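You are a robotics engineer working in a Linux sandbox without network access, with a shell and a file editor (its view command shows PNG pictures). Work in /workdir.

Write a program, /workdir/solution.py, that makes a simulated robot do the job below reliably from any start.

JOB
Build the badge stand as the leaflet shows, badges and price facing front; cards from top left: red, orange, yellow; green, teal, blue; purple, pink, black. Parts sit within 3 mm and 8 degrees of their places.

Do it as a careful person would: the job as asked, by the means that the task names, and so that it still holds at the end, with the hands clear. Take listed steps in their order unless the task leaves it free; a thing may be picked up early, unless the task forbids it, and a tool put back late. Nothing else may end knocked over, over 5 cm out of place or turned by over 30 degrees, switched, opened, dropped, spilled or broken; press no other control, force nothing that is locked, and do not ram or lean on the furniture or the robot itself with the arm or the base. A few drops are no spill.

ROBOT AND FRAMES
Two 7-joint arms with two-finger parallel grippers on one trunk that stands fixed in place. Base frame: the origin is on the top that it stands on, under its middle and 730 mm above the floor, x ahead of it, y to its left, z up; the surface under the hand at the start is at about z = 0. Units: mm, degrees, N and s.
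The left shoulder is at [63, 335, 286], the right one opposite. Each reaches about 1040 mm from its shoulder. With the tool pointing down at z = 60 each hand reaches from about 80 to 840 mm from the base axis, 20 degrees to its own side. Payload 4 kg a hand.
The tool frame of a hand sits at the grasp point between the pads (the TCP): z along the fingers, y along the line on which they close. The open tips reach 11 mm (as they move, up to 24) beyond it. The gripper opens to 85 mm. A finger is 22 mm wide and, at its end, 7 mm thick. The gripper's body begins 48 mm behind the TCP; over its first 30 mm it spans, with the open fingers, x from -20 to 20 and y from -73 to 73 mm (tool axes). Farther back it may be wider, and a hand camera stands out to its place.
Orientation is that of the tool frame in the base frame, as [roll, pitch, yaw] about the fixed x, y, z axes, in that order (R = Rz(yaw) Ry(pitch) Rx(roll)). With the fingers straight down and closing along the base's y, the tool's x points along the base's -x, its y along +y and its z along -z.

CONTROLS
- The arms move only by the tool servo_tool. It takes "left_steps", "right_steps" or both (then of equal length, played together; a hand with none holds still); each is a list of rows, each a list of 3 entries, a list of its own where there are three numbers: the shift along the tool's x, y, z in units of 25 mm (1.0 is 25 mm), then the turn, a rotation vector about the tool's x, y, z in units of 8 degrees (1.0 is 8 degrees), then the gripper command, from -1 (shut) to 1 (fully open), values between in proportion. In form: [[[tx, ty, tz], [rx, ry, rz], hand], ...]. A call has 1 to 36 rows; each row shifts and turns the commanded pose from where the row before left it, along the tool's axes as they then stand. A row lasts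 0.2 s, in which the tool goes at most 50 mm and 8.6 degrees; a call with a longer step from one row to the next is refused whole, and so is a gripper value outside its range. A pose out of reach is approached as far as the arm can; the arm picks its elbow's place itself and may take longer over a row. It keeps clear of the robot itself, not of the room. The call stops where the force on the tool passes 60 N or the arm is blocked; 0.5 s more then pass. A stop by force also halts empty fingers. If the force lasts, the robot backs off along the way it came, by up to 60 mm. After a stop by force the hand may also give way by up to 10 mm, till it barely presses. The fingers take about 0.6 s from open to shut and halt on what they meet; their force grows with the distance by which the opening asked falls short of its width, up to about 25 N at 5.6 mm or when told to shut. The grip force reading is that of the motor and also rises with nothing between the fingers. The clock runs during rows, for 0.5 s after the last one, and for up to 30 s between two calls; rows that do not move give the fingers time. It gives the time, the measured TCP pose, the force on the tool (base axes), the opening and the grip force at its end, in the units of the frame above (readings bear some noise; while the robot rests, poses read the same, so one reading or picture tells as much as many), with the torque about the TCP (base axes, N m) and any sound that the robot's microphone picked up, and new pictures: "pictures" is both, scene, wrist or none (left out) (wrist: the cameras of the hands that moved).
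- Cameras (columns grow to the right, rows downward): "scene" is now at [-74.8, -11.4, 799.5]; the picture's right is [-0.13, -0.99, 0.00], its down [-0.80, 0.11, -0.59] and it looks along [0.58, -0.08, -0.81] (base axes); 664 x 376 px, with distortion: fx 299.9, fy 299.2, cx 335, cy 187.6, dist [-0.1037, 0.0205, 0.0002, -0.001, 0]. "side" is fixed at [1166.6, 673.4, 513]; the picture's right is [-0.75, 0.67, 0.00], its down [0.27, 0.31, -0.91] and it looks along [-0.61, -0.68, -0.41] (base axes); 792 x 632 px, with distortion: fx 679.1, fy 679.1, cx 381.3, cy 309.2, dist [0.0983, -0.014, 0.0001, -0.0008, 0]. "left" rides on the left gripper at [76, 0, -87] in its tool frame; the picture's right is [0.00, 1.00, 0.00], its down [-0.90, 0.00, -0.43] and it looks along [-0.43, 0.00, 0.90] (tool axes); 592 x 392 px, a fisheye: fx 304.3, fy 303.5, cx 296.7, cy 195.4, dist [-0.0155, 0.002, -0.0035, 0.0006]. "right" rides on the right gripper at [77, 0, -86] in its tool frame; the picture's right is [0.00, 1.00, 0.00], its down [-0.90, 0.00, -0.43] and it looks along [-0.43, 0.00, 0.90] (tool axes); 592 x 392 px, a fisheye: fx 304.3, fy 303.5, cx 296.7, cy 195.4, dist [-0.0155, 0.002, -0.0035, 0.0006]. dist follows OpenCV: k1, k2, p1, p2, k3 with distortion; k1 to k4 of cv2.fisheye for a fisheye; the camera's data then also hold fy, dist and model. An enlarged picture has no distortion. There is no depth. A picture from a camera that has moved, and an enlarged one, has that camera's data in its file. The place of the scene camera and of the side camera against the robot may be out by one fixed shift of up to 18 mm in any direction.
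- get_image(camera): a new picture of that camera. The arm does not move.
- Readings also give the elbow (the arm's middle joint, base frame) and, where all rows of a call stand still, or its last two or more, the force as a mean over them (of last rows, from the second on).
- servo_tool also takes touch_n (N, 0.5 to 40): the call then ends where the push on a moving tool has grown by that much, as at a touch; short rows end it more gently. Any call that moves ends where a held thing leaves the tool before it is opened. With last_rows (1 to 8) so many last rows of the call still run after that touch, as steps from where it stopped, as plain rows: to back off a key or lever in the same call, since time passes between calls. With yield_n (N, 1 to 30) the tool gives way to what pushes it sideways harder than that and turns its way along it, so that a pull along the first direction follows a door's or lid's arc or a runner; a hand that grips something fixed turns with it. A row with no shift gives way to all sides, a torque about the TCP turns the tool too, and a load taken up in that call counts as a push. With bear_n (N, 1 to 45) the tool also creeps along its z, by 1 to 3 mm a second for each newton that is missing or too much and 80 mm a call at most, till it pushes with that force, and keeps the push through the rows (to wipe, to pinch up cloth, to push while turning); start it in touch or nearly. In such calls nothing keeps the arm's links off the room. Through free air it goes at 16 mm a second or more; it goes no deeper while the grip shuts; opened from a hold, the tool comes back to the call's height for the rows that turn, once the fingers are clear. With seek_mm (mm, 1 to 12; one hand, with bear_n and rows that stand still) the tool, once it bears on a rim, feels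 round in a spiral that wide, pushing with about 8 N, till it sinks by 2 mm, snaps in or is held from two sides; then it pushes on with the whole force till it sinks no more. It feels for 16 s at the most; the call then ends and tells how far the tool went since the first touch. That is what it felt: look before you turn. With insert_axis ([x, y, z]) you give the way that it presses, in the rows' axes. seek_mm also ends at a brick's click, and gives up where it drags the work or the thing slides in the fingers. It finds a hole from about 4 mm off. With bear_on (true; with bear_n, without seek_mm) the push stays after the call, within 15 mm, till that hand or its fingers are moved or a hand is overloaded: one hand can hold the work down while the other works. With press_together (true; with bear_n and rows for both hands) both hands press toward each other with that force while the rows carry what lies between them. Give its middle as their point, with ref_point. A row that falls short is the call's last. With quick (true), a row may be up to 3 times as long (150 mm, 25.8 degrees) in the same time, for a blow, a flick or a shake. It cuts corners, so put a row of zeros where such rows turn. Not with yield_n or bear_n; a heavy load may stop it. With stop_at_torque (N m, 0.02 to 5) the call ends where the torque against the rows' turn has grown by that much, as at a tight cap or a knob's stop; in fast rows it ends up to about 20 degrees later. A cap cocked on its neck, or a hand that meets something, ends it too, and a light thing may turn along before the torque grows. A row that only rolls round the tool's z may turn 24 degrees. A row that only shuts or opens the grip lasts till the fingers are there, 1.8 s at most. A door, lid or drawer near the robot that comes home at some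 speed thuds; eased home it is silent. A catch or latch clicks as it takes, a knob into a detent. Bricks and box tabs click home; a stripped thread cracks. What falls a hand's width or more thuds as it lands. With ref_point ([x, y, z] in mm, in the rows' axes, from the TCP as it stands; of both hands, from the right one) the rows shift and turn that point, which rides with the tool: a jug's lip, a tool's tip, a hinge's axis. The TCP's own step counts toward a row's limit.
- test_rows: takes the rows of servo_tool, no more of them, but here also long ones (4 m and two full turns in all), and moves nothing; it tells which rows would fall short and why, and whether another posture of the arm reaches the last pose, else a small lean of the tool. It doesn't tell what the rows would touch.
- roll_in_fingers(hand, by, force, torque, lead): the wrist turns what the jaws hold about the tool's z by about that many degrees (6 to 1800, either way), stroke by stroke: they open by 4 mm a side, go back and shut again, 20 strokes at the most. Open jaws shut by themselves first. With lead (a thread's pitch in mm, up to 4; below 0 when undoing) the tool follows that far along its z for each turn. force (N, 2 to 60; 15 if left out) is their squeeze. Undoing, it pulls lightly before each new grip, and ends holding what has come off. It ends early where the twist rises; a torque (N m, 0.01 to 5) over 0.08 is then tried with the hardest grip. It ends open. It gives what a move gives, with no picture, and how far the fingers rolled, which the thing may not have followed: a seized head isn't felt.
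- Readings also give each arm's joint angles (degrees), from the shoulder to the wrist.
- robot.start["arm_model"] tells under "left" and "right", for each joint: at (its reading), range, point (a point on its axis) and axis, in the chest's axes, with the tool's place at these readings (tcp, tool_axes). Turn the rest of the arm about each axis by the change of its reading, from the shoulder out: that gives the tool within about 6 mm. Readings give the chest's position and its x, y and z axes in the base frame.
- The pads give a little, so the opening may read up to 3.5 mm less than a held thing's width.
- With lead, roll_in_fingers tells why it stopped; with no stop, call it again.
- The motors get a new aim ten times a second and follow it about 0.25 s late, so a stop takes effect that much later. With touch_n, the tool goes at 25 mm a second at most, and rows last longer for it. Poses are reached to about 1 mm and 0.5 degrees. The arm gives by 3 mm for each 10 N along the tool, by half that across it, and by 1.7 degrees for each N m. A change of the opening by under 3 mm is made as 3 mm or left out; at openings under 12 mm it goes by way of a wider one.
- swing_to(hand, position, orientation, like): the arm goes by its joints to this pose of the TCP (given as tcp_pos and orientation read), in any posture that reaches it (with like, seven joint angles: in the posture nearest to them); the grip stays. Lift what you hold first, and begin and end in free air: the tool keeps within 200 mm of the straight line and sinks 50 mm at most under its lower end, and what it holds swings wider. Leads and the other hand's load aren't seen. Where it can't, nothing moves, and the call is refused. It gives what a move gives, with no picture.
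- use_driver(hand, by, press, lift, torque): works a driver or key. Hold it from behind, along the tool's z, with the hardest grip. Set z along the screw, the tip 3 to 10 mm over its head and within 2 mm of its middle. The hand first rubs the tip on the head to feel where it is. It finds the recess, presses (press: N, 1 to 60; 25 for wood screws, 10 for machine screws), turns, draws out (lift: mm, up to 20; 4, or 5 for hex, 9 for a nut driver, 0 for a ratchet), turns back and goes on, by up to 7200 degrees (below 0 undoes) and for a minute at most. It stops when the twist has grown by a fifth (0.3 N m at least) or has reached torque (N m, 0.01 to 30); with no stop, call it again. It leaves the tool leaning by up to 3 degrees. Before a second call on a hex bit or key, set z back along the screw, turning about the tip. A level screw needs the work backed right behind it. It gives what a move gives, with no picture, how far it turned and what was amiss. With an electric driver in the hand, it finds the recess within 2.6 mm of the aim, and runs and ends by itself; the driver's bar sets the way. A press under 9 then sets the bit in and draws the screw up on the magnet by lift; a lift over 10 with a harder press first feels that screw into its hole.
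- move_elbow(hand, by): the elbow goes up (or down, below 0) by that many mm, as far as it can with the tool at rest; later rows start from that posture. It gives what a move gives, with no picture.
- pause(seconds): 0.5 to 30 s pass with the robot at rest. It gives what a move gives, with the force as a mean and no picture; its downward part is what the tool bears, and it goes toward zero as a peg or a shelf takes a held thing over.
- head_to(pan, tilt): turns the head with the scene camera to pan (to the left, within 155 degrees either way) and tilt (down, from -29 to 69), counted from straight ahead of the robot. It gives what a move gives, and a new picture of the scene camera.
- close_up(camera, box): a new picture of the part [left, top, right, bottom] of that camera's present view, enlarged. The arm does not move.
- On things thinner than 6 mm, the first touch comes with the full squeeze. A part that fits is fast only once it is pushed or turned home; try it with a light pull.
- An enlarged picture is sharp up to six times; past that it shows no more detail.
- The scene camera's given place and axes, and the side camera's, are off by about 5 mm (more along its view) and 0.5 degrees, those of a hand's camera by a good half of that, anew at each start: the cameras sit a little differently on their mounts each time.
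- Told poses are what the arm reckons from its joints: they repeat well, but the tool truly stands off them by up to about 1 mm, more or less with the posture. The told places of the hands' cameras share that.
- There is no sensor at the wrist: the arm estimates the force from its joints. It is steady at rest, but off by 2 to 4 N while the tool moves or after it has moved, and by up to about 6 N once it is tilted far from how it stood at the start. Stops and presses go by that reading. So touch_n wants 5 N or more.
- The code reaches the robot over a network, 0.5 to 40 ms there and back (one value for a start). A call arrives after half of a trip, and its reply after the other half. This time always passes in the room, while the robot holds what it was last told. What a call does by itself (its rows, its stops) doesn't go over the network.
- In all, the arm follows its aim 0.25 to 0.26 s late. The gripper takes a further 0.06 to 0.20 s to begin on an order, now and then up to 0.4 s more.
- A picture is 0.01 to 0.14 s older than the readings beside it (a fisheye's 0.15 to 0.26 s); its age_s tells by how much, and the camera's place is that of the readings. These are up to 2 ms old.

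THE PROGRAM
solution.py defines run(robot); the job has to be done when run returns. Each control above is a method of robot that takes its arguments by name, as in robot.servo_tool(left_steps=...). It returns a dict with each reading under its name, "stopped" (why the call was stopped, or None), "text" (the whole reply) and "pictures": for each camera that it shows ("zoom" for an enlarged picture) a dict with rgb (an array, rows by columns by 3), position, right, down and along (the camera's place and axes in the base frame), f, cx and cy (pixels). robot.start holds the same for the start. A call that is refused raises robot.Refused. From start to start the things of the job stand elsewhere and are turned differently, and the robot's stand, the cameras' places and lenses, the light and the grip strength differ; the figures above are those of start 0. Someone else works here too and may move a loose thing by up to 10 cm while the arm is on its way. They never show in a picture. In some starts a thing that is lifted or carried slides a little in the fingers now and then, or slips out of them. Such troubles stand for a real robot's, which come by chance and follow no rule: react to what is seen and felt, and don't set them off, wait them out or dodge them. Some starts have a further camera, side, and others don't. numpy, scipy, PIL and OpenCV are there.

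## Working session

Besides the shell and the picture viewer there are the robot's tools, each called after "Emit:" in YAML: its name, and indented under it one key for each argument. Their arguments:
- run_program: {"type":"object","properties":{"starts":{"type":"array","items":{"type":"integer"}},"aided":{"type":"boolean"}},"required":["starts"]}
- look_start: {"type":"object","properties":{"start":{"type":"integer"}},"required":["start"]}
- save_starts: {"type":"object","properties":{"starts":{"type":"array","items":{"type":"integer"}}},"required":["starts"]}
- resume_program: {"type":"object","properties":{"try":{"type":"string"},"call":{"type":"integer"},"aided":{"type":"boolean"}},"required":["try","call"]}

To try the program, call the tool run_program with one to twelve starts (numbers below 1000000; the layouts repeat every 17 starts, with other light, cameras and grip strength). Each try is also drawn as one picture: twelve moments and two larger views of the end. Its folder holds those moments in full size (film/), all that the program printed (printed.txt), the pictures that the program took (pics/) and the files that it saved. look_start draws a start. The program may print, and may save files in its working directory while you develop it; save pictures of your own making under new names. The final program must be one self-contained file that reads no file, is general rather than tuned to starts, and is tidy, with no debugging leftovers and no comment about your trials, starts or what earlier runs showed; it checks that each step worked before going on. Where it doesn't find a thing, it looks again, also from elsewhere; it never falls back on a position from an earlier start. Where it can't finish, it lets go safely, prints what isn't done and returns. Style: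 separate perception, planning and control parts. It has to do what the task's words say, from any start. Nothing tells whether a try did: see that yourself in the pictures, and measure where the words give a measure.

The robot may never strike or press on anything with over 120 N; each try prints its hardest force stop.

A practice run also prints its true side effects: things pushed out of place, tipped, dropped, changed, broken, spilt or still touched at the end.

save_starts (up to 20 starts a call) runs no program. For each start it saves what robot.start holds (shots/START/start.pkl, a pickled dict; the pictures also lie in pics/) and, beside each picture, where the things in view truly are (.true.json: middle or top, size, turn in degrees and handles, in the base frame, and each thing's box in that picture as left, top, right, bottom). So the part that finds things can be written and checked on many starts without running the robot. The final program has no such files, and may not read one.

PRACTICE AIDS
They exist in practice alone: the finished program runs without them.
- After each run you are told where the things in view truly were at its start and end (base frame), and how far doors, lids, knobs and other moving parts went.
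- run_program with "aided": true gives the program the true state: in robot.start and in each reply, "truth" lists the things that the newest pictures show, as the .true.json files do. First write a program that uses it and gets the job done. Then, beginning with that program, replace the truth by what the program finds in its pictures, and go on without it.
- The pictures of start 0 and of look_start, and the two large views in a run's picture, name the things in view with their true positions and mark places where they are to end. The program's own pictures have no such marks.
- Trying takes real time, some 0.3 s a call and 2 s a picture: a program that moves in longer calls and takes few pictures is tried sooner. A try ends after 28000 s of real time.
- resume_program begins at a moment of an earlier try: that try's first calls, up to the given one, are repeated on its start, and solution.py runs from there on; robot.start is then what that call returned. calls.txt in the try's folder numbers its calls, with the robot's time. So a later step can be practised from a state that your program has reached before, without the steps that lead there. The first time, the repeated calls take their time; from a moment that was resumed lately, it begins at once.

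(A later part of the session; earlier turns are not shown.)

```bash
cd /workdir; ls runs/019_start54 runs/019_start54/film | head -60; cat runs/019_start54/printed.txt | head -30; cat dev/t_grip2.py; cat dev/trace.py; cat dev/drops.py
```

```text
runs/019_start54:
calls.txt
film
film.png
lost1032.pkl
lost726.pkl
lost767.pkl
lost805.pkl
lost843.pkl
lost881.pkl
lost918.pkl
lost954.pkl
lost994.pkl
pics
printed.txt
rec1010.pkl
rec1049.pkl
rec745.pkl
rec784.pkl
rec822.pkl
rec859.pkl
rec897.pkl
rec934.pkl
rec970.pkl
seat15.pkl
solution.py
trace.txt
way1026.pkl
way1064.pkl
way761.pkl
way799.pkl
way837.pkl
way875.pkl
way912.pkl
way948.pkl
way987.pkl

runs/019_start54/film:
00_0s.png
01_70s.png
02_142s.png
03_237s.png
04_418s.png
05_651s.png
06_894s.png
07_1247s.png
08_1539s.png
09_1901s.png
10_2237s.png
11_2687s.png
the dowel had to be dragged; looking for it
the dowel had to be dragged; looking for it
the dowel had to be dragged; looking for it
the dowel had to be dragged; looking for it
the dowel had to be dragged; looking for it
the dowel had to be dragged; looking for it
the dowel had to be dragged; looking for it
the dowel had to be dragged; looking for it
NOT seated
import sys,time;sys.path.insert(0,'/workdir/dev');from snap import *
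import os,itertools
def case(run,lost,rec):
    B,st=builder(f'{run}/lost{lost}');S=B.scene;p=S.parts[st['lost'][0]];seat=B.seats[st['lost'][1]]
    cache=f'/tmp/pose_{run}_{rec}.npy'
    if not os.path.exists(cache):
        S2,p2,pics,s2=load_rec(f'/workdir/runs/{run}/rec{rec}.pkl');c=s2['region'];c=c[0] if isinstance(c,tuple) else c
        p2.pose=next(S2.suspects(p2,pics,s2['usual'],c));S2.confirm(p2,pics);np.save(cache,p2.pose)
    p.pose=np.load(cache)
    for x in B.arms: x.aim=parked(x);x.load=None;x.opening=85
    return B,S,p,seat
def old(run,i,k):
    B,_=builder('016_start42/seat03');S,p,pics,st=load_rec(recs(run)[i]);cache=f'/tmp/pose_{run}_{i}.npy'
    if not os.path.exists(cache):
        p.pose=next(S.suspects(p,pics,st['usual'],st['region'][0]));S.confirm(p,pics);np.save(cache,p.pose)
    p.pose=np.load(cache);B.scene=S;B.steps=leaflet_steps(S.base)
    for s in B.seats[:k]: s.part=next((q for q in S.parts if s.suits(q) and gap(q.pose,s.goal())[0]<8),None)
    for x in B.arms: x.aim=parked(x);x.load=None;x.opening=85
    return B,S,p,B.seats[k]
CASES=[('017_start49',592,606),('017_start52',555,569),('017_start52',597,610),('017_start54',None,741),('017_start50',587,604),('017_start50',842,858),('017_start51',685,701),('017_start48',600,614),('017_start54',761,777),('017_start49',405,419),('013_start16',0,5),('016_start40',0,0)]
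def get(a):
    c=CASES[a]
    if c[1] is None: c=(c[0],max(n for n in (int(f.split('lost')[-1][:-4]) for f in glob.glob(f'/workdir/runs/{c[0]}/lost*')) if n<c[2]),c[2])
    return c,(old if c[0]<'017' else case)(*c)
if __name__=='__main__':
  for a in sys.argv[1:]:
    c,(B,S,p,seat)=get(int(a));t=time.time()
    d=choose_grip(B.arms,p,seat,S);t1=time.time()
    gr=d or choose_rescue(B.arms,[p],seat,S);t2=time.time()
    print(a,c,p.name,p.middle.round(),'direct',d and d.tool[:3,3],f'{t1-t:.1f}s {t2-t1:.1f}s')
    if gr:
        o=B.other(gr.arm);h,at=next(hand_overs(gr,o,seat,S),(None,None))
        gr.arm.load,gr.arm.hold=p,inv(gr.tool);gr.arm.aim=gr.at(p.pose);gr.arm.readings[gr.arm.side+'_gripper_width']=gr.width
        W=way_out(gr.arm,S.bodies(p))[-1]
        print('  rescue',gr.arm.side,gr.width,gr.opening,'tip',apply(gr.tool,Z*fingertip(gr.width)),'dir',gr.tool[:3,2],'lean',round(180-tilt_of(gr.at(p.pose))),'taker',h and h.tool[:3,3],'out',(W-gr.arm.aim)[:3,3],'route',bool(route(gr.arm,W,parked(gr.arm),S.bodies(p),o.laden(o.aim))),flush=True)
    else:
        t=time.time();r=choose_drag(B.arms,[p],S);r=r and r[1:];print('  drag',r and (r[0].side,r[1][:3,3],r[1][:3,2],r[2]),f'{time.time()-t:.0f}s',flush=True)
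        if r:
            p.pose=shift(*r[2])@p.pose;gr=choose_rescue(B.arms,[p],seat,S);print('   then',gr and gr.width)


import time as _time, pickle as _pickle, traceback as _tb
np.set_printoptions(suppress=True,precision=2,linewidth=250)
_log=open('trace.txt','w');_n=[0];_calls=[0];_b=[None]
def _say(*a):
    print(f'[{_calls[0]} t={_b[0].arms[0].readings["t"]:.0f}]' if _b[0] else '',*a,file=_log,flush=True)
def _overlay(pic,fit):
    im=np.clip((pic.rgb[...,::-1]/255.)**.8*255,0,255).astype(np.uint8).copy()
    for p in fit.sets:
        if p.picture is not pic: continue
        for a,c,mt in zip(*pic_ends(p),p.match):
            m=(a+c)/2;a=m+(a-m)*.4;c=m+(c-m)*.4
            cv2.line(im,tuple(int(v) for v in a*16),tuple(int(v) for v in c*16),(255,0,255) if mt>.3 else (255,255,0),1,cv2.LINE_AA,4)
    return np.pad(im,((0,592-im.shape[0]),(0,0),(0,0)))
def pic_ends(p): return p.ends
def _slim(d): return dict(d,rgb=None,jpg=cv2.imencode('.jpg',np.asarray(d['rgb']),[1,96])[1])
def _kn(b): return next((k.name for k in (*KIT,BASE) if k.shape is b.shape),b.name)
_F=Fit.__init__
def _finit(self,pictures,bodies,free,others=(),starts=24):
    quiet=len({id(p.stance) for p in pictures})>4 or starts==12
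    if not quiet:
        before={b:b.pose.copy() for b in free}
        st=dict(pics=[dict(data=_slim(p.data),stance=p.stance.pose.copy(),mount=p.mount.pose.copy(),screens=[(s.shape.boxes,s.pose) for s in p.screens]) for p in pictures],
                bodies=[(_kn(b),b.pose.copy(),free.get(b)) for b in bodies],stances=[free.get(p.stance) for p in pictures],
                others=[(getattr(b,'kind',b).name,b.pose.copy(),b.shape.boxes) for b in others if b not in bodies])
    _F(self,pictures,bodies,free,others,starts)
    if quiet: return
    _n[0]+=1
    _pickle.dump(st,open(f'f{_n[0]:03d}.pkl','wb'))
    cv2.imwrite(f'f{_n[0]:03d}.jpg',np.hstack([_overlay(p,self) for p in pictures]),[1,85])
    _say(f'  fit{_n[0]}',' | '.join(f'{b.name[:6]} s={self.support(b):.2f}/{self.shown(b)} x={self.support(b,X):.2f} z={self.support(b,Z):.2f}'+f' m={self.merit(b):.0f}'+(f' d={untwist(inv(before[b])@b.pose)}' if b in before and i==0 else '') for i,b in enumerate(bodies)),
         *[f'st={untwist(inv(before[p.stance])@p.stance.pose)[:3]}' for p in {id(p.stance):p for p in pictures}.values() if p.stance in before])
Fit.__init__=_finit
_P=Picture.__init__
def _pinit(self,data,mount=None,screens=()):
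    _P(self,data,mount,screens);self.data=data
    if _b[0]: _calls[0]+=1
Picture.__init__=_pinit
_C=Arm.call
def _call(self,action,*a,**k):
    _calls[0]+=1;r=_C(self,action,*a,**k)
    if 'by' in k or 'like' in k: _say('  ELBOW' if 'by' in k else '  SWING',self.side,np.array(self.read('joint angles')).round(0),self.kin.posture(self.pose).round(0))
    if r: _say('  call',self.side,'stop:',r and r[:60],'pos',self.pose[:3,3],'F',np.array(self.read('ft_force')),'w',self.read('gripper_width'))
    t=self.readings.get('text','')
    for l in t.splitlines():
        if any(w in l.lower() for w in('sound','heard','thud','click','short','microphone')): _say('  text:',l[:200])
    return r
Arm.call=_call
def _wrap(cls,name,post=None,pre=None):
    f=getattr(cls,name)
    def w(self,*a,**k):
        if pre: pre(self,*a,**k)
        try: r=f(self,*a,**k)
        except Trouble as e:
            _say('TROUBLE in',name,type(e).__name__,e);raise
        if post: post(self,r,*a,**k)
        return r
    setattr(cls,name,w)
_wrap(Builder,'__init__',lambda s,r,*a:_b.__setitem__(0,s))
_wrap(Builder,'survey',lambda s,r:_say('SURVEY',[untwist(a.mount.pose) for a in s.arms],s.scene.base.pose[:3,3],' '.join(f'{p.name}({p.pose[0,3]:.0f},{p.pose[1,3]:.0f},{p.pose[2,3]:.0f},{yaw_of(p.pose):.0f})' for p in s.scene.parts)))
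_wrap(Builder,'fill',pre=lambda s,seat:(_snapshot(s,f'seat{s.seats.index(seat):02d}'+'b'*seat.tries),_say('SEAT',seat.name)),post=lambda s,r,seat:_say('DONE',seat.name,untwist(inv(seat.rest())@seat.part.pose) if seat.part else None,_true_near(seat.part) if seat.part else ''))
_wrap(Builder,'pick',pre=lambda s,g,*a:_say(' pick',g.arm.side,g.part.pose[:3,3],'tool',g.tool[:3,3],'lean',round(180-tilt_of(g.at(g.part.gripped))),'w',g.width,'open',g.opening),
      post=lambda s,r,g,*a:_say('  held w',g.arm.read('gripper_width'),'f',g.arm.read('finger_force'),'J',np.array(g.arm.read('joint angles')).round(0)))
_M=measure
def measure(pictures,part,carriers,guesses,scene):
    r=_M(pictures,part,carriers,guesses,scene)
    seat=next((x for x in _b[0].seats if not x.part and x.suits(part)),None)
    _say('   err',r,len(pictures),untwist(inv(seat.goal(0))@part.pose) if seat else part.pose[:3,3]);return r
_wrap(Builder,'press_home',lambda s,r,a,seat,n:_say('  pressed',n,r,untwist(inv(seat.goal(0))@a.load.pose) if a.load else None,'F',np.array(a.read('ft_force'))))
_wrap(Builder,'reach',lambda s,r,a,*g,**k:r is None and _say('  NOREACH',a.side,len(g)))
_wrap(Builder,'install');_wrap(Builder,'set_down',pre=lambda s,*a:_say(' SETDOWN'))
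_wrap(Builder,'rescue',pre=lambda s,*a:_say(' RESCUE'));_wrap(Builder,'show',lambda s,r,g:_say('  shown',g.part.pose[:3,2],'hold',untwist(g.arm.hold@g.tool)))
_wrap(Builder,'hand_over',lambda s,r,g,t:_say('  HANDED',r,t.arm.side,t.tool[:3,3],t.tool[:3,2],'w',t.arm.width,'F',np.array(t.arm.read('ft_force'))))
_wrap(Arm,'clasp',lambda s,r,w,d:(d or not r) and _say('  clasp',r,w,s.width,s.read('finger_force')))
_L=plausible
def plausible(pictures,part,guesses,scene):
    _tr.clear();r=_L(pictures,part,guesses,scene);_say('   plausible',len(pictures),*[(round(t.merit),round(float(t.grade),2),apply(t.poses[0],part.kind.middle).round().tolist()) for t in r[:3]],*_tr[:12]);return r
_tr=[];_TP=try_pose
def try_pose(*a):
    r=_TP(*a);_tr.append(f'{r.merit:.0f}/{r.grade:.2f}');return r
_wrap(Scene,'confirm',lambda s,r,p,pics:_say('  wayup',r,p.middle,'y',p.pose[:3,1],'z',p.pose[:3,2]),lambda S,p,pics:_pickle.dump(dict(scene=_state(S),part=S.parts.index(p),pics=_pics(pics),truth=dict(_truth.get('all',{}))),open(f'way{_calls[0]}.pkl','wb')))
_wrap(Builder,'find_again',pre=lambda s,p,seat:(_snapshot(s,f'lost{_calls[0]}',(s.scene.parts.index(p),s.seats.index(seat))),_say(' LOOKING for',p.name,p.pose[:3,3],f'lost{_calls[0]}')),post=lambda s,r,p,seat:_say(' FOUND',p.name,p.middle,'x',p.pose[:3,0],'z',p.pose[:3,2],_true_near(p)))
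def _pics(pics): return [dict(data=p.data,stance=p.stance.pose.copy(),mount=p.mount.pose.copy(),screens=[(x.shape.boxes,x.pose) for x in p.screens]) for p in pics]
def _state(S): return dict(base=S.base.pose,mat=(S.mat.shape.boxes,S.mat.pose),fixtures=[f.pose for f in S.fixtures],
        parts=[(p.kind.name,p.name,p.pose,[h.pose for h in p.holders],p.tint,p.anchor) for p in S.parts])
def _scene(st):
    K={k.name:k for k in KIT};S=Scene.__new__(Scene);S.base=Part(BASE,st['base']);S.mistaken=[];S.parts=[]
    sh=Shape();sh.boxes=st['mat'][0];S.mat=Body('mat',sh,st['mat'][1]);S.ground=[S.mat,Body('table',block((-200,-1000,-40),(1200,1000,0)),np.eye(4))]
    S.fixtures=[Part(LEAFLET,T) for T in st['fixtures']]
    for k,n,T,hs,tint,por in st['parts']:
        p=Part(K[k],T);p.name,p.tint,p.anchor=n,tint,T if por is None else por;p.colour=None if tint is None else tint*vec(185,170,145)
        for h,H in zip(p.holders,hs): h.pose=H
        S.parts.append(p)
    return S
def _snapshot(s,name,lost=None):
    r=s.arms[0].robot
    _pickle.dump(dict(scene=_state(s.scene),call=_calls[0],lost=lost,seats=[s.scene.parts.index(x.part) if x.part else None for x in s.seats],
        arms=[(a.aim,a.opening,a.mount.pose) for a in s.arms],readings={k:v for k,v in s.arms[0].readings.items() if k not in('pictures','truth')},
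        start={k:(v if k!='pictures' else {c:v[c] for c in HANDS}) for k,v in r.start.items() if k!='truth'}),open(name+'.pkl','wb'))
def _restore(robot,st):
    class R:
        start=st['start'];Refused=getattr(robot,'Refused',None)
        def __getattr__(s,n): return getattr(robot,n)
    b=Builder(R());b.arms[0].readings.update(st['readings']);b.scene=_scene(st['scene']);b.steps=leaflet_steps(b.scene.base);_calls[0]=st['call']
    for x,i in zip(b.seats,st['seats']): x.part=None if i is None else b.scene.parts[i]
    for a,(aim,op,m) in zip(b.arms,st['arms']): a.aim,a.opening,a.mount.pose=aim,op,m
    return b
def _dump_recover(S,p,pics,usual,region):
    _pickle.dump(dict(scene=_state(S),part=S.parts.index(p),pics=_pics(pics),usual=usual,region=region,truth=dict(_truth.get('all',{}))),open(f'rec{_calls[0]}.pkl','wb'))
_wrap(Scene,'suspects',None,_dump_recover)
_truth={}
def _dump_search(s,pics):
    _pickle.dump(dict(base=s.base.pose,pics=[dict(data=p.data,stance=p.stance.pose.copy(),mount=p.mount.pose.copy(),screens=[(x.shape.boxes,x.pose) for x in p.screens]) for p in pics]),open('search.pkl','wb'))
_wrap(Scene,'search',lambda s,r,pics:_say('SEARCH lacking',s.lacking(),len(pics)),_dump_search)
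_wrap(Scene,'inspect',lambda s,r,p,pic:_say('   inspect',p.name,p.pose[:2,3],round(yaw_of(p.pose)),p.tint,'' if p in s.parts else 'MISTAKEN'))
class _Spy:
    def __init__(s,r): s.r=r;s.start=r.start;s.Refused=r.Refused
    def __getattr__(s,n):
        f=getattr(s.r,n)
        def g(**k):
            out=f(**k);_truth['now']=out.get('truth') or _truth.get('now')
            if n in('close_up','get_image'):
                for t in out.get('truth') or []: _truth.setdefault('all',{})[t['name']]=t
            return out
        return g
def _true_near(p):
    c=p.corners().mean(0);ts=_truth.get('now') or []
    if isinstance(ts,dict): ts=[t for v in ts.values() for t in (v['things'] if isinstance(v,dict) else v)]
    ts=[t for t in ts if 'centre' in t]
    if not ts: return ''
    t=min(ts,key=lambda t:np.linalg.norm(c-t['centre']));return f"TRUE {t['name']} {t['centre']} yaw {t['yaw']} tilt {t['tilt']} z {t.get('foot_top_z')}"
_run=run
def run(robot):
    t=_time.time()
    try: _run(_Spy(robot))
    except Exception: _say(_tb.format_exc());print(_tb.format_exc()[-600:])
    _say('END real',round(_time.time()-t),'cpu',round(_time.process_time()))


# dev only: open the fingers on purpose somewhere on the way, to practise the recovery
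_rng=np.random.default_rng(int(abs(np.sum(np.array(range(1,4))))) )
_dropped={}
_IN=Builder.install
def _install(self,grip,seat):
    global _rng
    if not _dropped: _rng=np.random.default_rng(int(self.arms[0].robot.start['pictures']['left']['rgb'].sum())%100000);_dropped[0]=1
    arm=grip.arm
    if seat.name not in _dropped and _rng.random()<DROP_P.get(seat.kind.name,0):
        _dropped[seat.name]=1
        moves=passage(arm,self.other(arm),seat.goal(HIGH_HOVER)@inv(arm.hold),self.obstacles())
        if moves:
            for m,path in moves[:-1]: m.journey(path,2)
            rows=arm.kin.rows(arm.aim,moves[-1][1],45.)
            k=int(_rng.integers(1,len(rows)));arm.follow(rows[:k],0)
            part,arm.load=arm.load,None;_say(' DROP',part.name,part.middle)
            arm.opening=min(85,grip.width+25);arm.follow(rows[k:k+2],4)
            raise Mislaid(part,'was dropped for practice')
    return _IN(self,grip,seat)
Builder.install=_install
DROP_P={'cheek':.35,'plain rail':.3,'drilled rail':.3,'card':.2,'dowel':.4,'header':.6,'price slate':.7}
```

```bash
cd /workdir; cat src/c3_find.py
```

```text
REGION = ((200, -480), (930, 480))
STANCE_DOUBT = (1.0, 1.0, 1.0, 0.12, 0.12, 0.12)
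LOOSE_IN_HOLDER = (2, 2, 0.5, 1.5, 0.3, 2)
LOOSE_ON_TABLE = (3, 2, 4, 1, 1, 1)
SLIGHTLY_OFF = (2.5, 2, 2.5, 3, 1.5, 1.5)
SITTING_HIGH = (0.5, 0.5, 2.2, 0, 1, 0)
BORNE_OUT = 0.5
PLAIN = 0.6
PRINT_CONTRAST = 0.055
CARD_TINTS = {
    "red": (0.81, 0.31, 0.3), "orange": (1.05, 0.63, 0.34), "yellow": (1.08, 0.94, 0.38),
    "green": (0.43, 0.66, 0.44), "teal": (0.3, 0.61, 0.65), "blue": (0.32, 0.45, 0.74),
    "purple": (0.52, 0.39, 0.66), "pink": (1.02, 0.69, 0.82), "black": (0.26, 0.26, 0.27),
}


Trial = collections.namedtuple("Trial", "merit grade shown poses")


def patch(xs, ys, zs):
    return np.array(list(itertools.product(xs, ys, zs)), float)


def in_view(body, points, face, picture, others):
    """Where these points of one of the body's faces lie in the picture, and which of them it shows."""
    points, eye = apply(body.pose, points), picture.pose[:3, 3]
    uv = picture.project(points)
    keep = picture.holds(uv) & (unit(eye - points) @ body.pose[:3, :3] @ face > 0.3)
    for other in [o for o in others if o is not body] + picture.screens:
        keep &= ~hidden(points, eye, other, 1.5)
    return uv, keep


def colours_at(body, points, face, picture, others):
    uv, keep = in_view(body, points, face, picture, others)
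    return picture.sample(uv[keep]) + 3 if keep.any() else np.zeros((0, 3))


def print_on(kind, sheet, side, picture, others):
    """From 1 to -1, how plainly the band of print shows on the front (side -1) or back of a sheet; 0 if out of view."""
    width, front, _ = np.abs(sheet.shape.corners[:8]).max(0)
    xs, zs = np.arange(7 - width, width - 7, 0.7), np.arange(*kind.printed, 0.7)
    uv, keep = in_view(sheet, patch(xs, [side * front], zs), side * Y, picture, others)
    keep = ndimage.binary_erosion(keep.reshape(len(xs), -1), iterations=3, border_value=1)
    if keep.mean() < 0.35:
        return 0.0
    face = np.log(picture.sample(uv) + 20).reshape(*keep.shape, 3)
    detail = np.abs(cv2.GaussianBlur(face, (0, 0), 0.8) - cv2.GaussianBlur(face, (0, 0), 2.4)).max(-1)
    return float(np.tanh(2 * math.log(np.percentile(detail[keep], 92) / PRINT_CONTRAST + 1e-6)))


def has_colour(sheet, colour, pictures, others):
    """Whether the sheet's rim shows that colour, allowing for light and shade."""
    width, front, top = np.abs(sheet.shape.corners[:8]).max(0)
    seen = np.vstack([colours_at(sheet, patch(np.linspace(5 - width, width - 5, 12), [side * front], (3.5, top - 3.5)),
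                                 side * Y, picture, others) for side in (-1, 1) for picture in pictures])
    ratio = np.median(np.log(seen / colour), 0) if len(seen) else np.zeros(3)
    return abs(ratio.mean()) < 0.7 and np.abs(ratio - ratio[1]).max() < 0.2


def is_drilled(rail, pictures, others):
    """Whether the rail's top is dark where the dowel holes would be."""
    ratios = []
    for picture, end in itertools.product(pictures, (-1, 1)):
        hole = colours_at(rail, patch(end * POST_HOLE + vec(-2, 2), (-2, 2), [22]), Z, picture, others)
        wood = colours_at(rail, patch(end * vec(97, 101), (-5, 5), [22]), Z, picture, others)
        if len(hole) and len(wood):
            ratios.append(np.median(hole) / np.median(wood))
    return bool(ratios) and np.median(ratios) < 0.68


def find_base(pictures, mounts):
    """Finds the base and, since it lies level on the mat, how the hand cameras sit on their mounts."""
    rest = shift(z=MAT_TOP + BASE_SIZE[2])
    for at in Survey(pictures, *REGION).candidates(BASE.landmarks, rest, range(0, 360, 2), 3):
        base = Part(BASE, at)
        for mount in mounts:
            mount.pose = np.eye(4)
        free = {base: (5, 5, 0.3, 0.05, 0.05, 1.5), **{mount: (4, 4, 7, 0.4, 0.4, 0.4) for mount in mounts}}
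        if Fit(pictures, [base], free, starts=48).support(base) > 0.65:
            return base
    return None


def calibrate(base, pictures, mounts):
    free = {base: (2, 2, 0.2, 0.03, 0.03, 0.5), **{mount: (3, 3, 3, 0.3, 0.3, 0.3) for mount in mounts}}
    free.update({picture.stance: (0.4, 0.4, 0.4, 0.04, 0.04, 0.04) for picture in pictures})
    Fit(pictures, [base], free, starts=6)
    base.anchor = base.pose


def locate(kind, count, pictures, known, rest, yaws, spread, area=lambda survey: True):
    """Up to `count` things of that kind that the pictures bear out, clear of what is known."""
    trials = []
    survey = Survey(pictures, *REGION, known)
    for at in survey.candidates(kind.landmarks, rest, yaws, 2 * count + 8, area(survey)):
        group = [Part(kind, at)]
        group += group[0].holders
        if clearance(group, known) > (2 if kind.holder else -3):
            fit = Fit(pictures, group, dict.fromkeys(group, spread), known, starts=8)
            shown = [fit.shown(body) for body in group]
            trials.append((np.dot(shown, [fit.support(body) for body in group]) / (sum(shown) + 20), group))
    found, taken = [], []
    for support, group in sorted(trials, key=lambda trial: -trial[0]):
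        if support > 0.38 and len(found) < count and clearance(group, taken) > 1:
            found.append(group[0])
            taken += group
    return found


def try_pose(pictures, part, carriers, guess, spread, scene, starts):
    """Fits the part from one guess: its merit, how plainly all is there, and the poses of the part and its carriers."""
    stances = {picture.stance: picture.stance.pose for picture in pictures}
    trials = [part.moved(guess), *(carrier.moved(carrier.anchor) for carrier in carriers)]
    free = dict(zip(trials, [spread, *(carrier.kind.play for carrier in carriers)]))
    others = scene.bodies(part, *carriers)
    fit = Fit(pictures, trials, {**free, **dict.fromkeys(stances, STANCE_DOUBT)}, others, starts)
    grade = min([fit.grade(trials[0]), *(fit.support(trial) + 0.25 for trial in trials[1:])])
    merit = sum(map(fit.merit, trials))
    if part.kind.printed and not carriers:
        merit -= 8 * sum(side * print_on(part.kind, trials[0], side, picture, others)
                         for side in (-1, 1) for picture in pictures)
    for stance, given in stances.items():
        stance.pose = given
    return Trial(merit, grade, fit.shown(trials[0]), [trial.pose for trial in trials])


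def weakness(trial):
    """Ranks fits at different places; many edges that only half agree do not make a strong one."""
    return 0.15 * trial.shown - trial.merit


def plausible(pictures, part, guesses, scene):
    """The fits from these guesses that the pictures bear out and that are clear of other things, best first."""
    trials, others = [], scene.bodies(part)
    for guess in guesses:
        trial = try_pose(pictures, part, (), guess, SLIGHTLY_OFF, scene, 12)
        there = part.moved(trial.poses[0])
        if trial.grade > BORNE_OUT and trial.shown > 25 and clearance([there], scene.bodies(part, *part.holders)) > -12 \
                and (part.colour is None or has_colour(there, part.colour, pictures, others)):
            trials.append(trial)
    return sorted(trials, key=weakness)


def measure(pictures, part, carriers, guesses, scene):
    """Measures the part against what carries it; tells whether the pictures show it.

    Each guess is a pose and how unsure it is; the first stands unless another is plainly better.
    """
    best = None
    for tried, (guess, spread) in enumerate(guesses):
        if tried == 3 and best.grade > 0.7 and best is first:
            break
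        trial = try_pose(pictures, part, carriers, guess, spread, scene, 32)
        if best is None:
            best = first = trial
        elif trial.merit > max(best.merit, first.merit + 3 + 0.025 * trial.shown):
            best = trial
    for body, at in zip([part, *carriers], best.poses if best.grade > BORNE_OUT else []):
        body.pose = at
    return best.grade > BORNE_OUT


class Scene:
    """The base, the parts and whatever else stands on the table."""

    def __init__(self, base, pictures):
        self.base = base
        self.parts = []
        self.mistaken = []
        self.mat = Survey(pictures, *REGION, [base]).mat(base)
        self.ground = [self.mat, Body("table", block((-200, -1000, -40), (1200, 1000, 0)), np.eye(4))]
        self.fixtures = locate(LEAFLET, 1, pictures, [base], shift(z=3) @ turn(X, -29), range(56, 126, 2),
                               (5, 3, 2, 2, 0.2, 1), lambda survey: ~self.mat.covers(survey.grid))

    def bodies(self, *without):
        holders = [holder for part in self.parts for holder in part.holders]
        return [body for body in (self.base, *self.parts, *holders, *self.fixtures) if body not in without]

    def landing(self, points, part):
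        """For each point, the spot just over whatever else lies below it."""
        bounds = [body.bounds() for body in self.bodies(part) + self.ground]
        return np.array([vec(x, y, 12 + max([0, *(high[2] for low, high in bounds
                                                  if low[0] < x < high[0] and low[1] < y < high[1] and low[2] < z)]))
                         for x, y, z in points])

    def of(self, *kinds):
        return [part for part in self.parts if part.kind in kinds]

    def lacking(self, *kinds):
        return sum(KIT[kind] for kind in kinds or KIT) - len(self.of(*kinds or KIT))

    def search(self, pictures):
        """Adds the parts that are still lacking, as far as the pictures show them."""
        for kinds, step, span in (((HEADER,), 1.5, 180), ((RAIL, DRILLED), 1.5, 180), ((CHEEK,), 3, 360),
                                  ((POST,), 360, 360), ((CARD,), 6, 180), ((SLATE,), 6, 180)):
            kind, count = kinds[0], self.lacking(*kinds)
            if count <= 0:
                continue
            known = self.bodies() + [part for part in self.mistaken if part.kind is kind]
            for part in locate(kind, count, pictures, known, shift(z=MAT_TOP), np.arange(0, span, step),
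                               LOOSE_IN_HOLDER if kind.holder else LOOSE_ON_TABLE,
                               lambda survey: kind.holder is None or self.mat.covers(survey.grid)):
                if kind is RAIL and is_drilled(part, pictures, self.bodies()):
                    part = Part(DRILLED, part.pose)
                if self.lacking(part.kind) > 0:
                    self.parts.append(part)

    def suspects(self, part, pictures, usual, centre):
        """Poses, likeliest first, where the pictures may show a mislaid part: its usual ones, or any near the centre."""
        usual = usual + [T @ cock for T in usual[-2:] for cock in part.kind.cocks[::3]]
        trials = plausible(pictures, part, usual, self)
        yield from (trial.poses[0] for trial in trials[:1] if trial.grade > 0.7)
        known, low, high = self.bodies(part), centre * (1, 1, 0) - (210, 210, 20), centre * (1, 1, 0) + (210, 210, 190)
        anyhow = EdgeCloud(pictures, low, high, known).candidates(part.shape)
        guesses = list(itertools.islice((T for T in anyhow if abs(clearance([part.moved(T)], known + self.ground)) < 7), 12))
        survey = Survey(pictures, low[:2], high[:2], self.bodies(part, self.base))
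        for ground in (self.mat, self.base):
            rest = shift(z=ground.bounds()[1][2] + part.shape.corners[:, 1].max()) @ turn(X, -90)
            guesses += survey.candidates(part.shape.probes(-1000 * Y), rest, np.arange(0, 180, 2), 3, ground.covers(survey.grid))
        sides = part.kind.flips[:2 if part.kind.printed else 1]
        trials += plausible(pictures, part, [T @ side for T in guesses for side in sides], self)
        yield from (trial.poses[0] for trial in sorted(trials, key=weakness))

    def confirm(self, part, pictures):
        """Finds exactly how a part lies, and which way up; tells whether the close-ups show it plainly."""
        guesses = [part.pose @ flip for flip in part.kind.flips]
        guesses += [levelled(part.pose) @ cock for cock in part.kind.cocks if tilt_of(part.pose) < 15]
        trials = [trial for trial in plausible(pictures, part, guesses, self)[:1] if trial.grade > PLAIN]
        for trial in trials:
            part.pose = trial.poses[0]
            if isinstance(part.shape, Rod):
                ends = sorted(apply(part.pose, [0 * Z, POST_LENGTH * Z]), key=lambda end: end[2])
                part.pose = spanning(*ends) @ turn(Y, 90) @ shift(*-part.kind.middle)
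        return bool(trials)

    def inspect(self, sheet, picture):
        """Takes a close look at a card or the slate: whether it is one, which way its print faces, and its tint."""
        if apply(inv(sheet.pose), picture.pose[:3, 3])[1] > 0:
            sheet.pose = sheet.pose @ turn(Z, 180)
        others = self.bodies(sheet)
        fit = Fit([picture], [sheet, *sheet.holders], dict.fromkeys([sheet, *sheet.holders], LOOSE_IN_HOLDER), others)
        if fit.shown(sheet) > 25 and fit.support(sheet) < 0.35:
            self.parts.remove(sheet)
            self.mistaken.append(sheet)
            return
        width, front, top = np.abs(sheet.shape.corners[:8]).max(0)
        rim = colours_at(sheet, patch(np.linspace(6 - width, width - 6, 12), [-front], top - vec(2.5, 3.5, 4.5)),
                         -Y, picture, others)
        face = colours_at(sheet, patch(np.linspace(6 - width, width - 6, 45), [-front], top - np.arange(7, 22)),
                          -Y, picture, others)
        if len(rim) >= 30 and len(face) >= 550 and print_on(sheet.kind, sheet, -1, picture, others) > 0.3:
            sheet.colour = np.median(rim, 0)
            lighter = (face / sheet.colour).max(1)
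            sheet.tint = sheet.colour / np.median(face[lighter >= np.percentile(lighter, 88)], 0)
            sheet.pose = levelled(sheet.pose) @ turn(X, sheet.kind.slump)

    def name_cards(self):
        """Gives each card the colour name that suits its tint, using each name once."""
        cards = self.of(CARD)
        seen, known = np.log([card.tint + 0.1 for card in cards]), np.log(np.array([*CARD_TINTS.values()]) + 0.1)
        seen += known.mean(0) - seen.mean(0)
        for card, name in zip(*linear_sum_assignment(((seen[:, None] - known) ** 2).sum(-1))):
            cards[card].name = f"{[*CARD_TINTS][name]} card"
```

```bash
cd /workdir; head -c 5000 runs/019_start54/trace.txt; echo; grep -n "" runs/019_start54/calls.txt | sed -n 755,775p | cut -c1-260; ls runs/019_start54/pics | sed -n 1,60p | tr '\n' ' '
```

```text
[726 t=1662]  LOOKING for dowel [542.37 125.11 209.38] lost726
[740 t=1693]   ELBOW left [  8.  22. -39. 121.  62.  37.  87.] [ 39.  18.   0. 121.  43.  26. 104.]
[740 t=1693]   call left stop: out of reach pos [459.5 121.9 176.9] F [-1.2  0.2 -1.7] w 85.1
[745 t=1714]    plausible 7 -7/0.24 -51/0.15 -5/0.35 -0/0.00 -21/0.22 -14/0.25 -1/0.00 -0/0.00
[745 t=1714]    plausible 7 (143, 0.88, [527.0, 176.0, 16.0]) (142, 0.88, [527.0, 175.0, 15.0]) (141, 0.88, [527.0, 176.0, 16.0]) 128/0.83 131/0.85 141/0.88 143/0.88 125/0.82 131/0.84 111/0.76 63/0.40 74/0.52 142/0.88 -10/0.36 -42/0.26
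[756 t=1755]   ELBOW left [ -2.  36. -23.  85.   7.  64. 100.] [ 12.  34.   0.  85.  -8.  64. 112.]
[756 t=1755]   call left stop: out of reach pos [537.1 192.6 176.3] F [-1.5  0.9  0.3] w 85.1
[758 t=1763]   ELBOW right [ 17.  18.  37.  84. -10.  82. -70.] [ -9.  16.   0.  84.   0.  81. -81.]
[758 t=1763]   call right stop: out of reach pos [ 480.3 -400.4  329.6] F [-0.4  0.2 -0.2] w 85.1
[761 t=1774]    plausible 5 (113, 0.9, [527.0, 176.0, 15.0]) 113/0.90
[761 t=1774]   wayup True [527.23 175.65  15.21] y [-0.32  0.95  0.  ] z [0.95 0.32 0.  ]
[761 t=1774]  FOUND dowel [527.23 175.65  15.21] x [ 0.  0. -1.] z [0.95 0.32 0.  ] TRUE dowel post [526.0, 175.0, 15.0] yaw -71.0 tilt 90 z [7.0, 23.0]
[761 t=1774] SEAT right dowel
[761 t=1774]  RESCUE
[765 t=1797]   call left stop: stopped in row 10 (left hand): the force on the tool changed pos [521.3 178.9  44.5] F [-1.3  1.5 -0.1] w 0.0
[767 t=1801] TROUBLE in rescue Mislaid the dowel had to be dragged
[767 t=1801]  LOOKING for dowel [440.99 149.02  15.15] lost767
[781 t=1831]   ELBOW right [ 17.  18.  37.  84. -11.  82. -70.] [ -9.  16.   0.  83.   0.  81. -81.]
[781 t=1831]   call right stop: out of reach pos [ 480.9 -399.8  329.2] F [-0.5 -0.2 -1. ] w 85.1
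[784 t=1840]    plausible 7 (140, 0.87, [527.0, 176.0, 15.0]) 15/0.38 140/0.87 -4/0.33 -0/0.00 -6/0.26 -8/0.26 -1/0.00 -1/0.00
[796 t=1874]   ELBOW right [ 16.  18.  36.  84. -10.  82. -70.] [ -8.  16.   0.  83.   0.  81. -81.]
[796 t=1874]   call right stop: out of reach pos [ 481.1 -399.4  331. ] F [ 0.   0.9 -0.9] w 85.1
[799 t=1885]    plausible 5 (115, 0.91, [527.0, 176.0, 15.0]) 115/0.91
[799 t=1885]   wayup True [527.23 175.59  15.12] y [-0.32  0.95  0.  ] z [0.95 0.32 0.  ]
[799 t=1885]  FOUND dowel [527.23 175.59  15.12] x [ 0.  0. -1.] z [0.95 0.32 0.  ] TRUE dowel post [526.0, 176.0, 15.0] yaw -71.0 tilt 90 z [7.0, 23.0]
[799 t=1885]  RESCUE
[803 t=1911]   call left stop: stopped in row 10 (left hand): the force on the tool changed pos [520.6 178.5  44.6] F [-1.7  0.7  0. ] w 0.0
[805 t=1915] TROUBLE in rescue Mislaid the dowel had to be dragged
[805 t=1915]  LOOKING for dowel [442.64 149.4   15.08] lost805
[817 t=1939]   ELBOW right [ 16.  18.  36.  84. -11.  82. -70.] [ -9.  16.   0.  83.  -0.  81. -81.]
[817 t=1939]   call right stop: out of reach pos [ 482.1 -399.6  329.7] F [-0.1  0.6 -1.6] w 85.1
[822 t=1951]    plausible 7 (154, 0.89, [527.0, 176.0, 15.0]) 35/0.41 154/0.89 -1/0.36 0/0.00 -5/0.25 -4/0.31 0/0.00 -1/0.00
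[833 t=1979]   ELBOW left [  1.  35. -16.  85.   2.  63. 104.] [ 12.  34.   0.  85.  -8.  64. 112.]
[833 t=1979]   call left stop: out of reach pos [537.  192.7 175.7] F [-1.2  0.7 -0.9] w 85.1
[837 t=1997]    plausible 5 (114, 0.91, [527.0, 176.0, 15.0]) 114/0.91
[837 t=1997]   wayup True [527.12 175.65  15.09] y [-0.32  0.95  0.  ] z [0.95 0.32 0.  ]
[837 t=1997]  FOUND dowel [527.12 175.65  15.09] x [ 0.  0. -1.] z [0.95 0.32 0.  ] TRUE dowel post [526.0, 176.0, 15.0] yaw -71.0 tilt 90 z [7.0, 23.0]
[837 t=1997]  RESCUE
[841 t=2022]   call left stop: stopped in row 10 (left hand): the force on the tool changed pos [520.4 179.3  44.3] F [-1.9  0.9  0.5] w 0.0
[843 t=2026] TROUBLE in rescue Mislaid the dowel had to be dragged
[843 t=2026]  LOOKING for dowel [443.93 149.68  15.04] lost843
[859 t=2061]    plausible 7 (149, 0.88, [527.0, 175.0, 15.0]) 32/0.41 149/0.88 -2/0.34 0/0.00 -3/0.32 -3/0.33 -1/0.00 -1/0.00
[860 t=2065]   ELBOW right [ 46.  56. -12.  45.   0.  81.  98.] [ 50.  57.   0.  44. -10.  82. 102.]
[860 t=2065]   call right stop: out of reach pos [440.3 196.9 157.9] F [ 1.2 -0.5 -0.8] w 85.1
[872 t=2098]   ELBOW right [  9.  16.  25.  84.  -7.  81. -73.] [ -9.  16.   0.  83.   0.  81. -81.]
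[872 t=2098]   call right stop: out of reach pos [ 480.8 -399.4  331.8] F [ 0.5  0.  -2.1] w 85.1
[875 t=2108]    plausible 5 (114, 0.91, [527.0, 176.0, 15.0]) 114/0.91
[875 t=2108]   wayup True [527.06 175.63  15.22] y [-0.32  0.95  0.  ] z [0.95 0.32 0.  ]
[875 t=2108]  FOUND dowel [527.06 175.63  15.22] x [ 0.  0. -1.] z [0.95 0.32 0.  ] TRUE dowel post [526.0, 176.0, 15.0] yaw -71.0 tilt 90 z [7.0, 23.0]
[875 t=2108]  RESCUE
[879 t=2134]   call left stop: stopped in row 10 (left hand): the force on the tool changed pos [519.6 179.1  44.5] F [-1.5  0.4 -0.8] w 0.0
[881 t=2138] TROUBLE in rescue Mislaid the dowel had to be dragged
[881 t=2138]  LOOKING for dowel [444.07 149.07  15.17] lost881
[8
755:755 1752.6 s close_up
756:756 1755.0 s move_elbow
757:757 1762.1 s servo_tool
758:758 1762.9 s move_elbow
759:759 1770.6 s servo_tool
760:760 1773.7 s servo_tool
761:761 1773.7 s close_up
762:762 1787.2 s servo_tool
763:763 1790.3 s servo_tool
764:764 1794.2 s servo_tool
765:765 1796.9 s servo_tool
766:766 1799.2 s servo_tool
767:767 1800.7 s servo_tool
768:768 1804.5 s servo_tool
769:769 1804.5 s close_up
770:770 1807.5 s servo_tool
771:771 1807.5 s close_up
772:772 1810.9 s servo_tool
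773:773 1810.9 s close_up
774:774 1814.2 s servo_tool
775:775 1814.2 s close_up
1000_zoom.json 1000_zoom.png 1002_zoom.json 1002_zoom.png 1004_zoom.json 1004_zoom.png 1006_zoom.json 1006_zoom.png 1010_zoom.json 1010_zoom.png 1019_zoom.json 1019_zoom.png 1021_zoom.json 1021_zoom.png 1023_zoom.json 1023_zoom.png 1025_zoom.json 1025_zoom.png 1027_zoom.json 1027_zoom.png 1031_zoom.json 1031_zoom.png 1033_zoom.json 1033_zoom.png 1038_zoom.json 1038_zoom.png 1040_zoom.json 1040_zoom.png 1042_zoom.json 1042_zoom.png 1044_zoom.json 1044_zoom.png 1050_zoom.json 1050_zoom.png 1060_zoom.json 1060_zoom.png 1062_zoom.json 1062_zoom.png 1064_zoom.json 1064_zoom.png 1066_zoom.json 1066_zoom.png 1068_zoom.json 1068_zoom.png 1072_zoom.json 1072_zoom.png 1074_zoom.json 1074_zoom.png 1079_zoom.json 1079_zoom.png 1081_zoom.json 1081_zoom.png 1083_zoom.json 1083_zoom.png 1085_zoom.json 1085_zoom.png 1090_zoom.json 1090_zoom.png 1098_zoom.json 1098_zoom.png 
```

View /workdir/runs/019_start54/film.png

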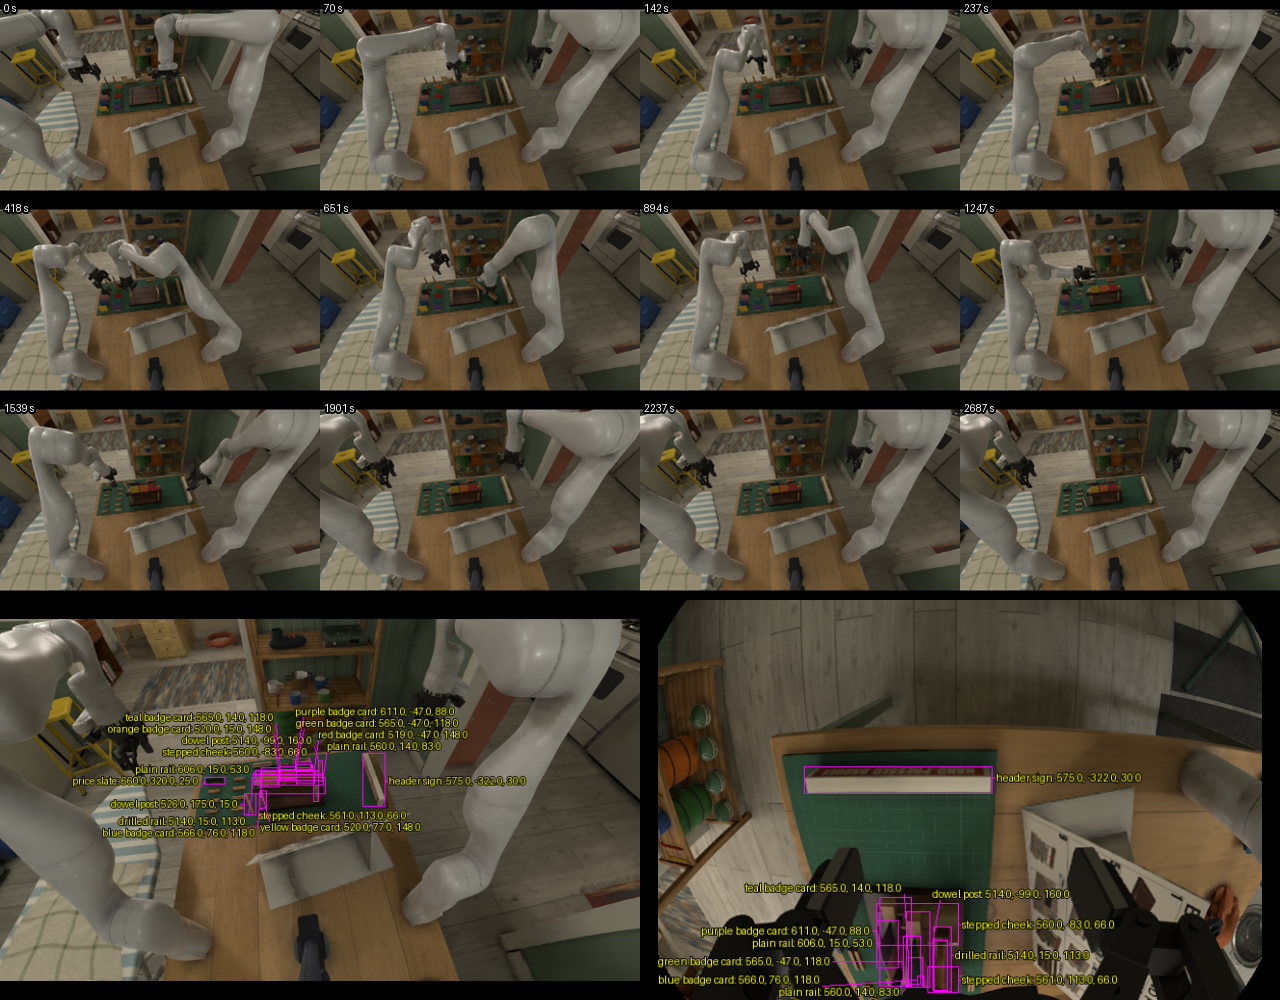

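```bash
cd /workdir; cat dev/mont.py; ls runs/019_start54/pics | grep -E '^7[3-6][0-9]_.*png' | tr '\n' ' '; python3 dev/t_grip2.py 3
```

```text
import sys,cv2,numpy as np
def mont(files,cols,out='/tmp/m.png',gamma=0.7,scale=1.0):
    ims=[cv2.imread(f) if isinstance(f,str) else f for f in files]
    h=max(i.shape[0] for i in ims);w=max(i.shape[1] for i in ims)
    ims=[np.pad(i,((0,h-i.shape[0]),(0,w-i.shape[1]),(0,0))) for i in ims]
    while len(ims)%cols: ims.append(np.zeros_like(ims[0]))
    m=np.vstack([np.hstack(ims[i:i+cols]) for i in range(0,len(ims),cols)])
    m=((m/255.)**gamma*255).astype(np.uint8)
    if scale!=1: m=cv2.resize(m,None,fx=scale,fy=scale,interpolation=cv2.INTER_AREA)
    cv2.imwrite(out,m)
if __name__=='__main__': mont(sys.argv[2:],int(sys.argv[1]))
3 ('017_start54', 726, 741) dowel [528. 176.  16.] direct None 0.3s 3.7s
  drag ('left', array([520.91, 179.02,  46.78]), array([-0.  , -0.17, -0.98]), array([-38.64, -10.35,   0.  ])) 3s
   then 12
```

```bash
cd /workdir; ls runs/019_start54/pics | grep png | sort -n | sed -n 1,16p | tr '\n' ' '; python3 dev/mont.py 3 $(ls runs/019_start54/pics/*.png | sort -t/ -k4 -n | sed -n 8,13p)
```

```text
785_zoom.png 787_zoom.png 789_zoom.png 791_zoom.png 793_zoom.png 795_zoom.png 802_zoom.png 806_zoom.png 808_zoom.png 810_zoom.png 812_zoom.png 818_zoom.png 827_zoom.png 829_zoom.png 831_zoom.png 833_zoom.png 
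```

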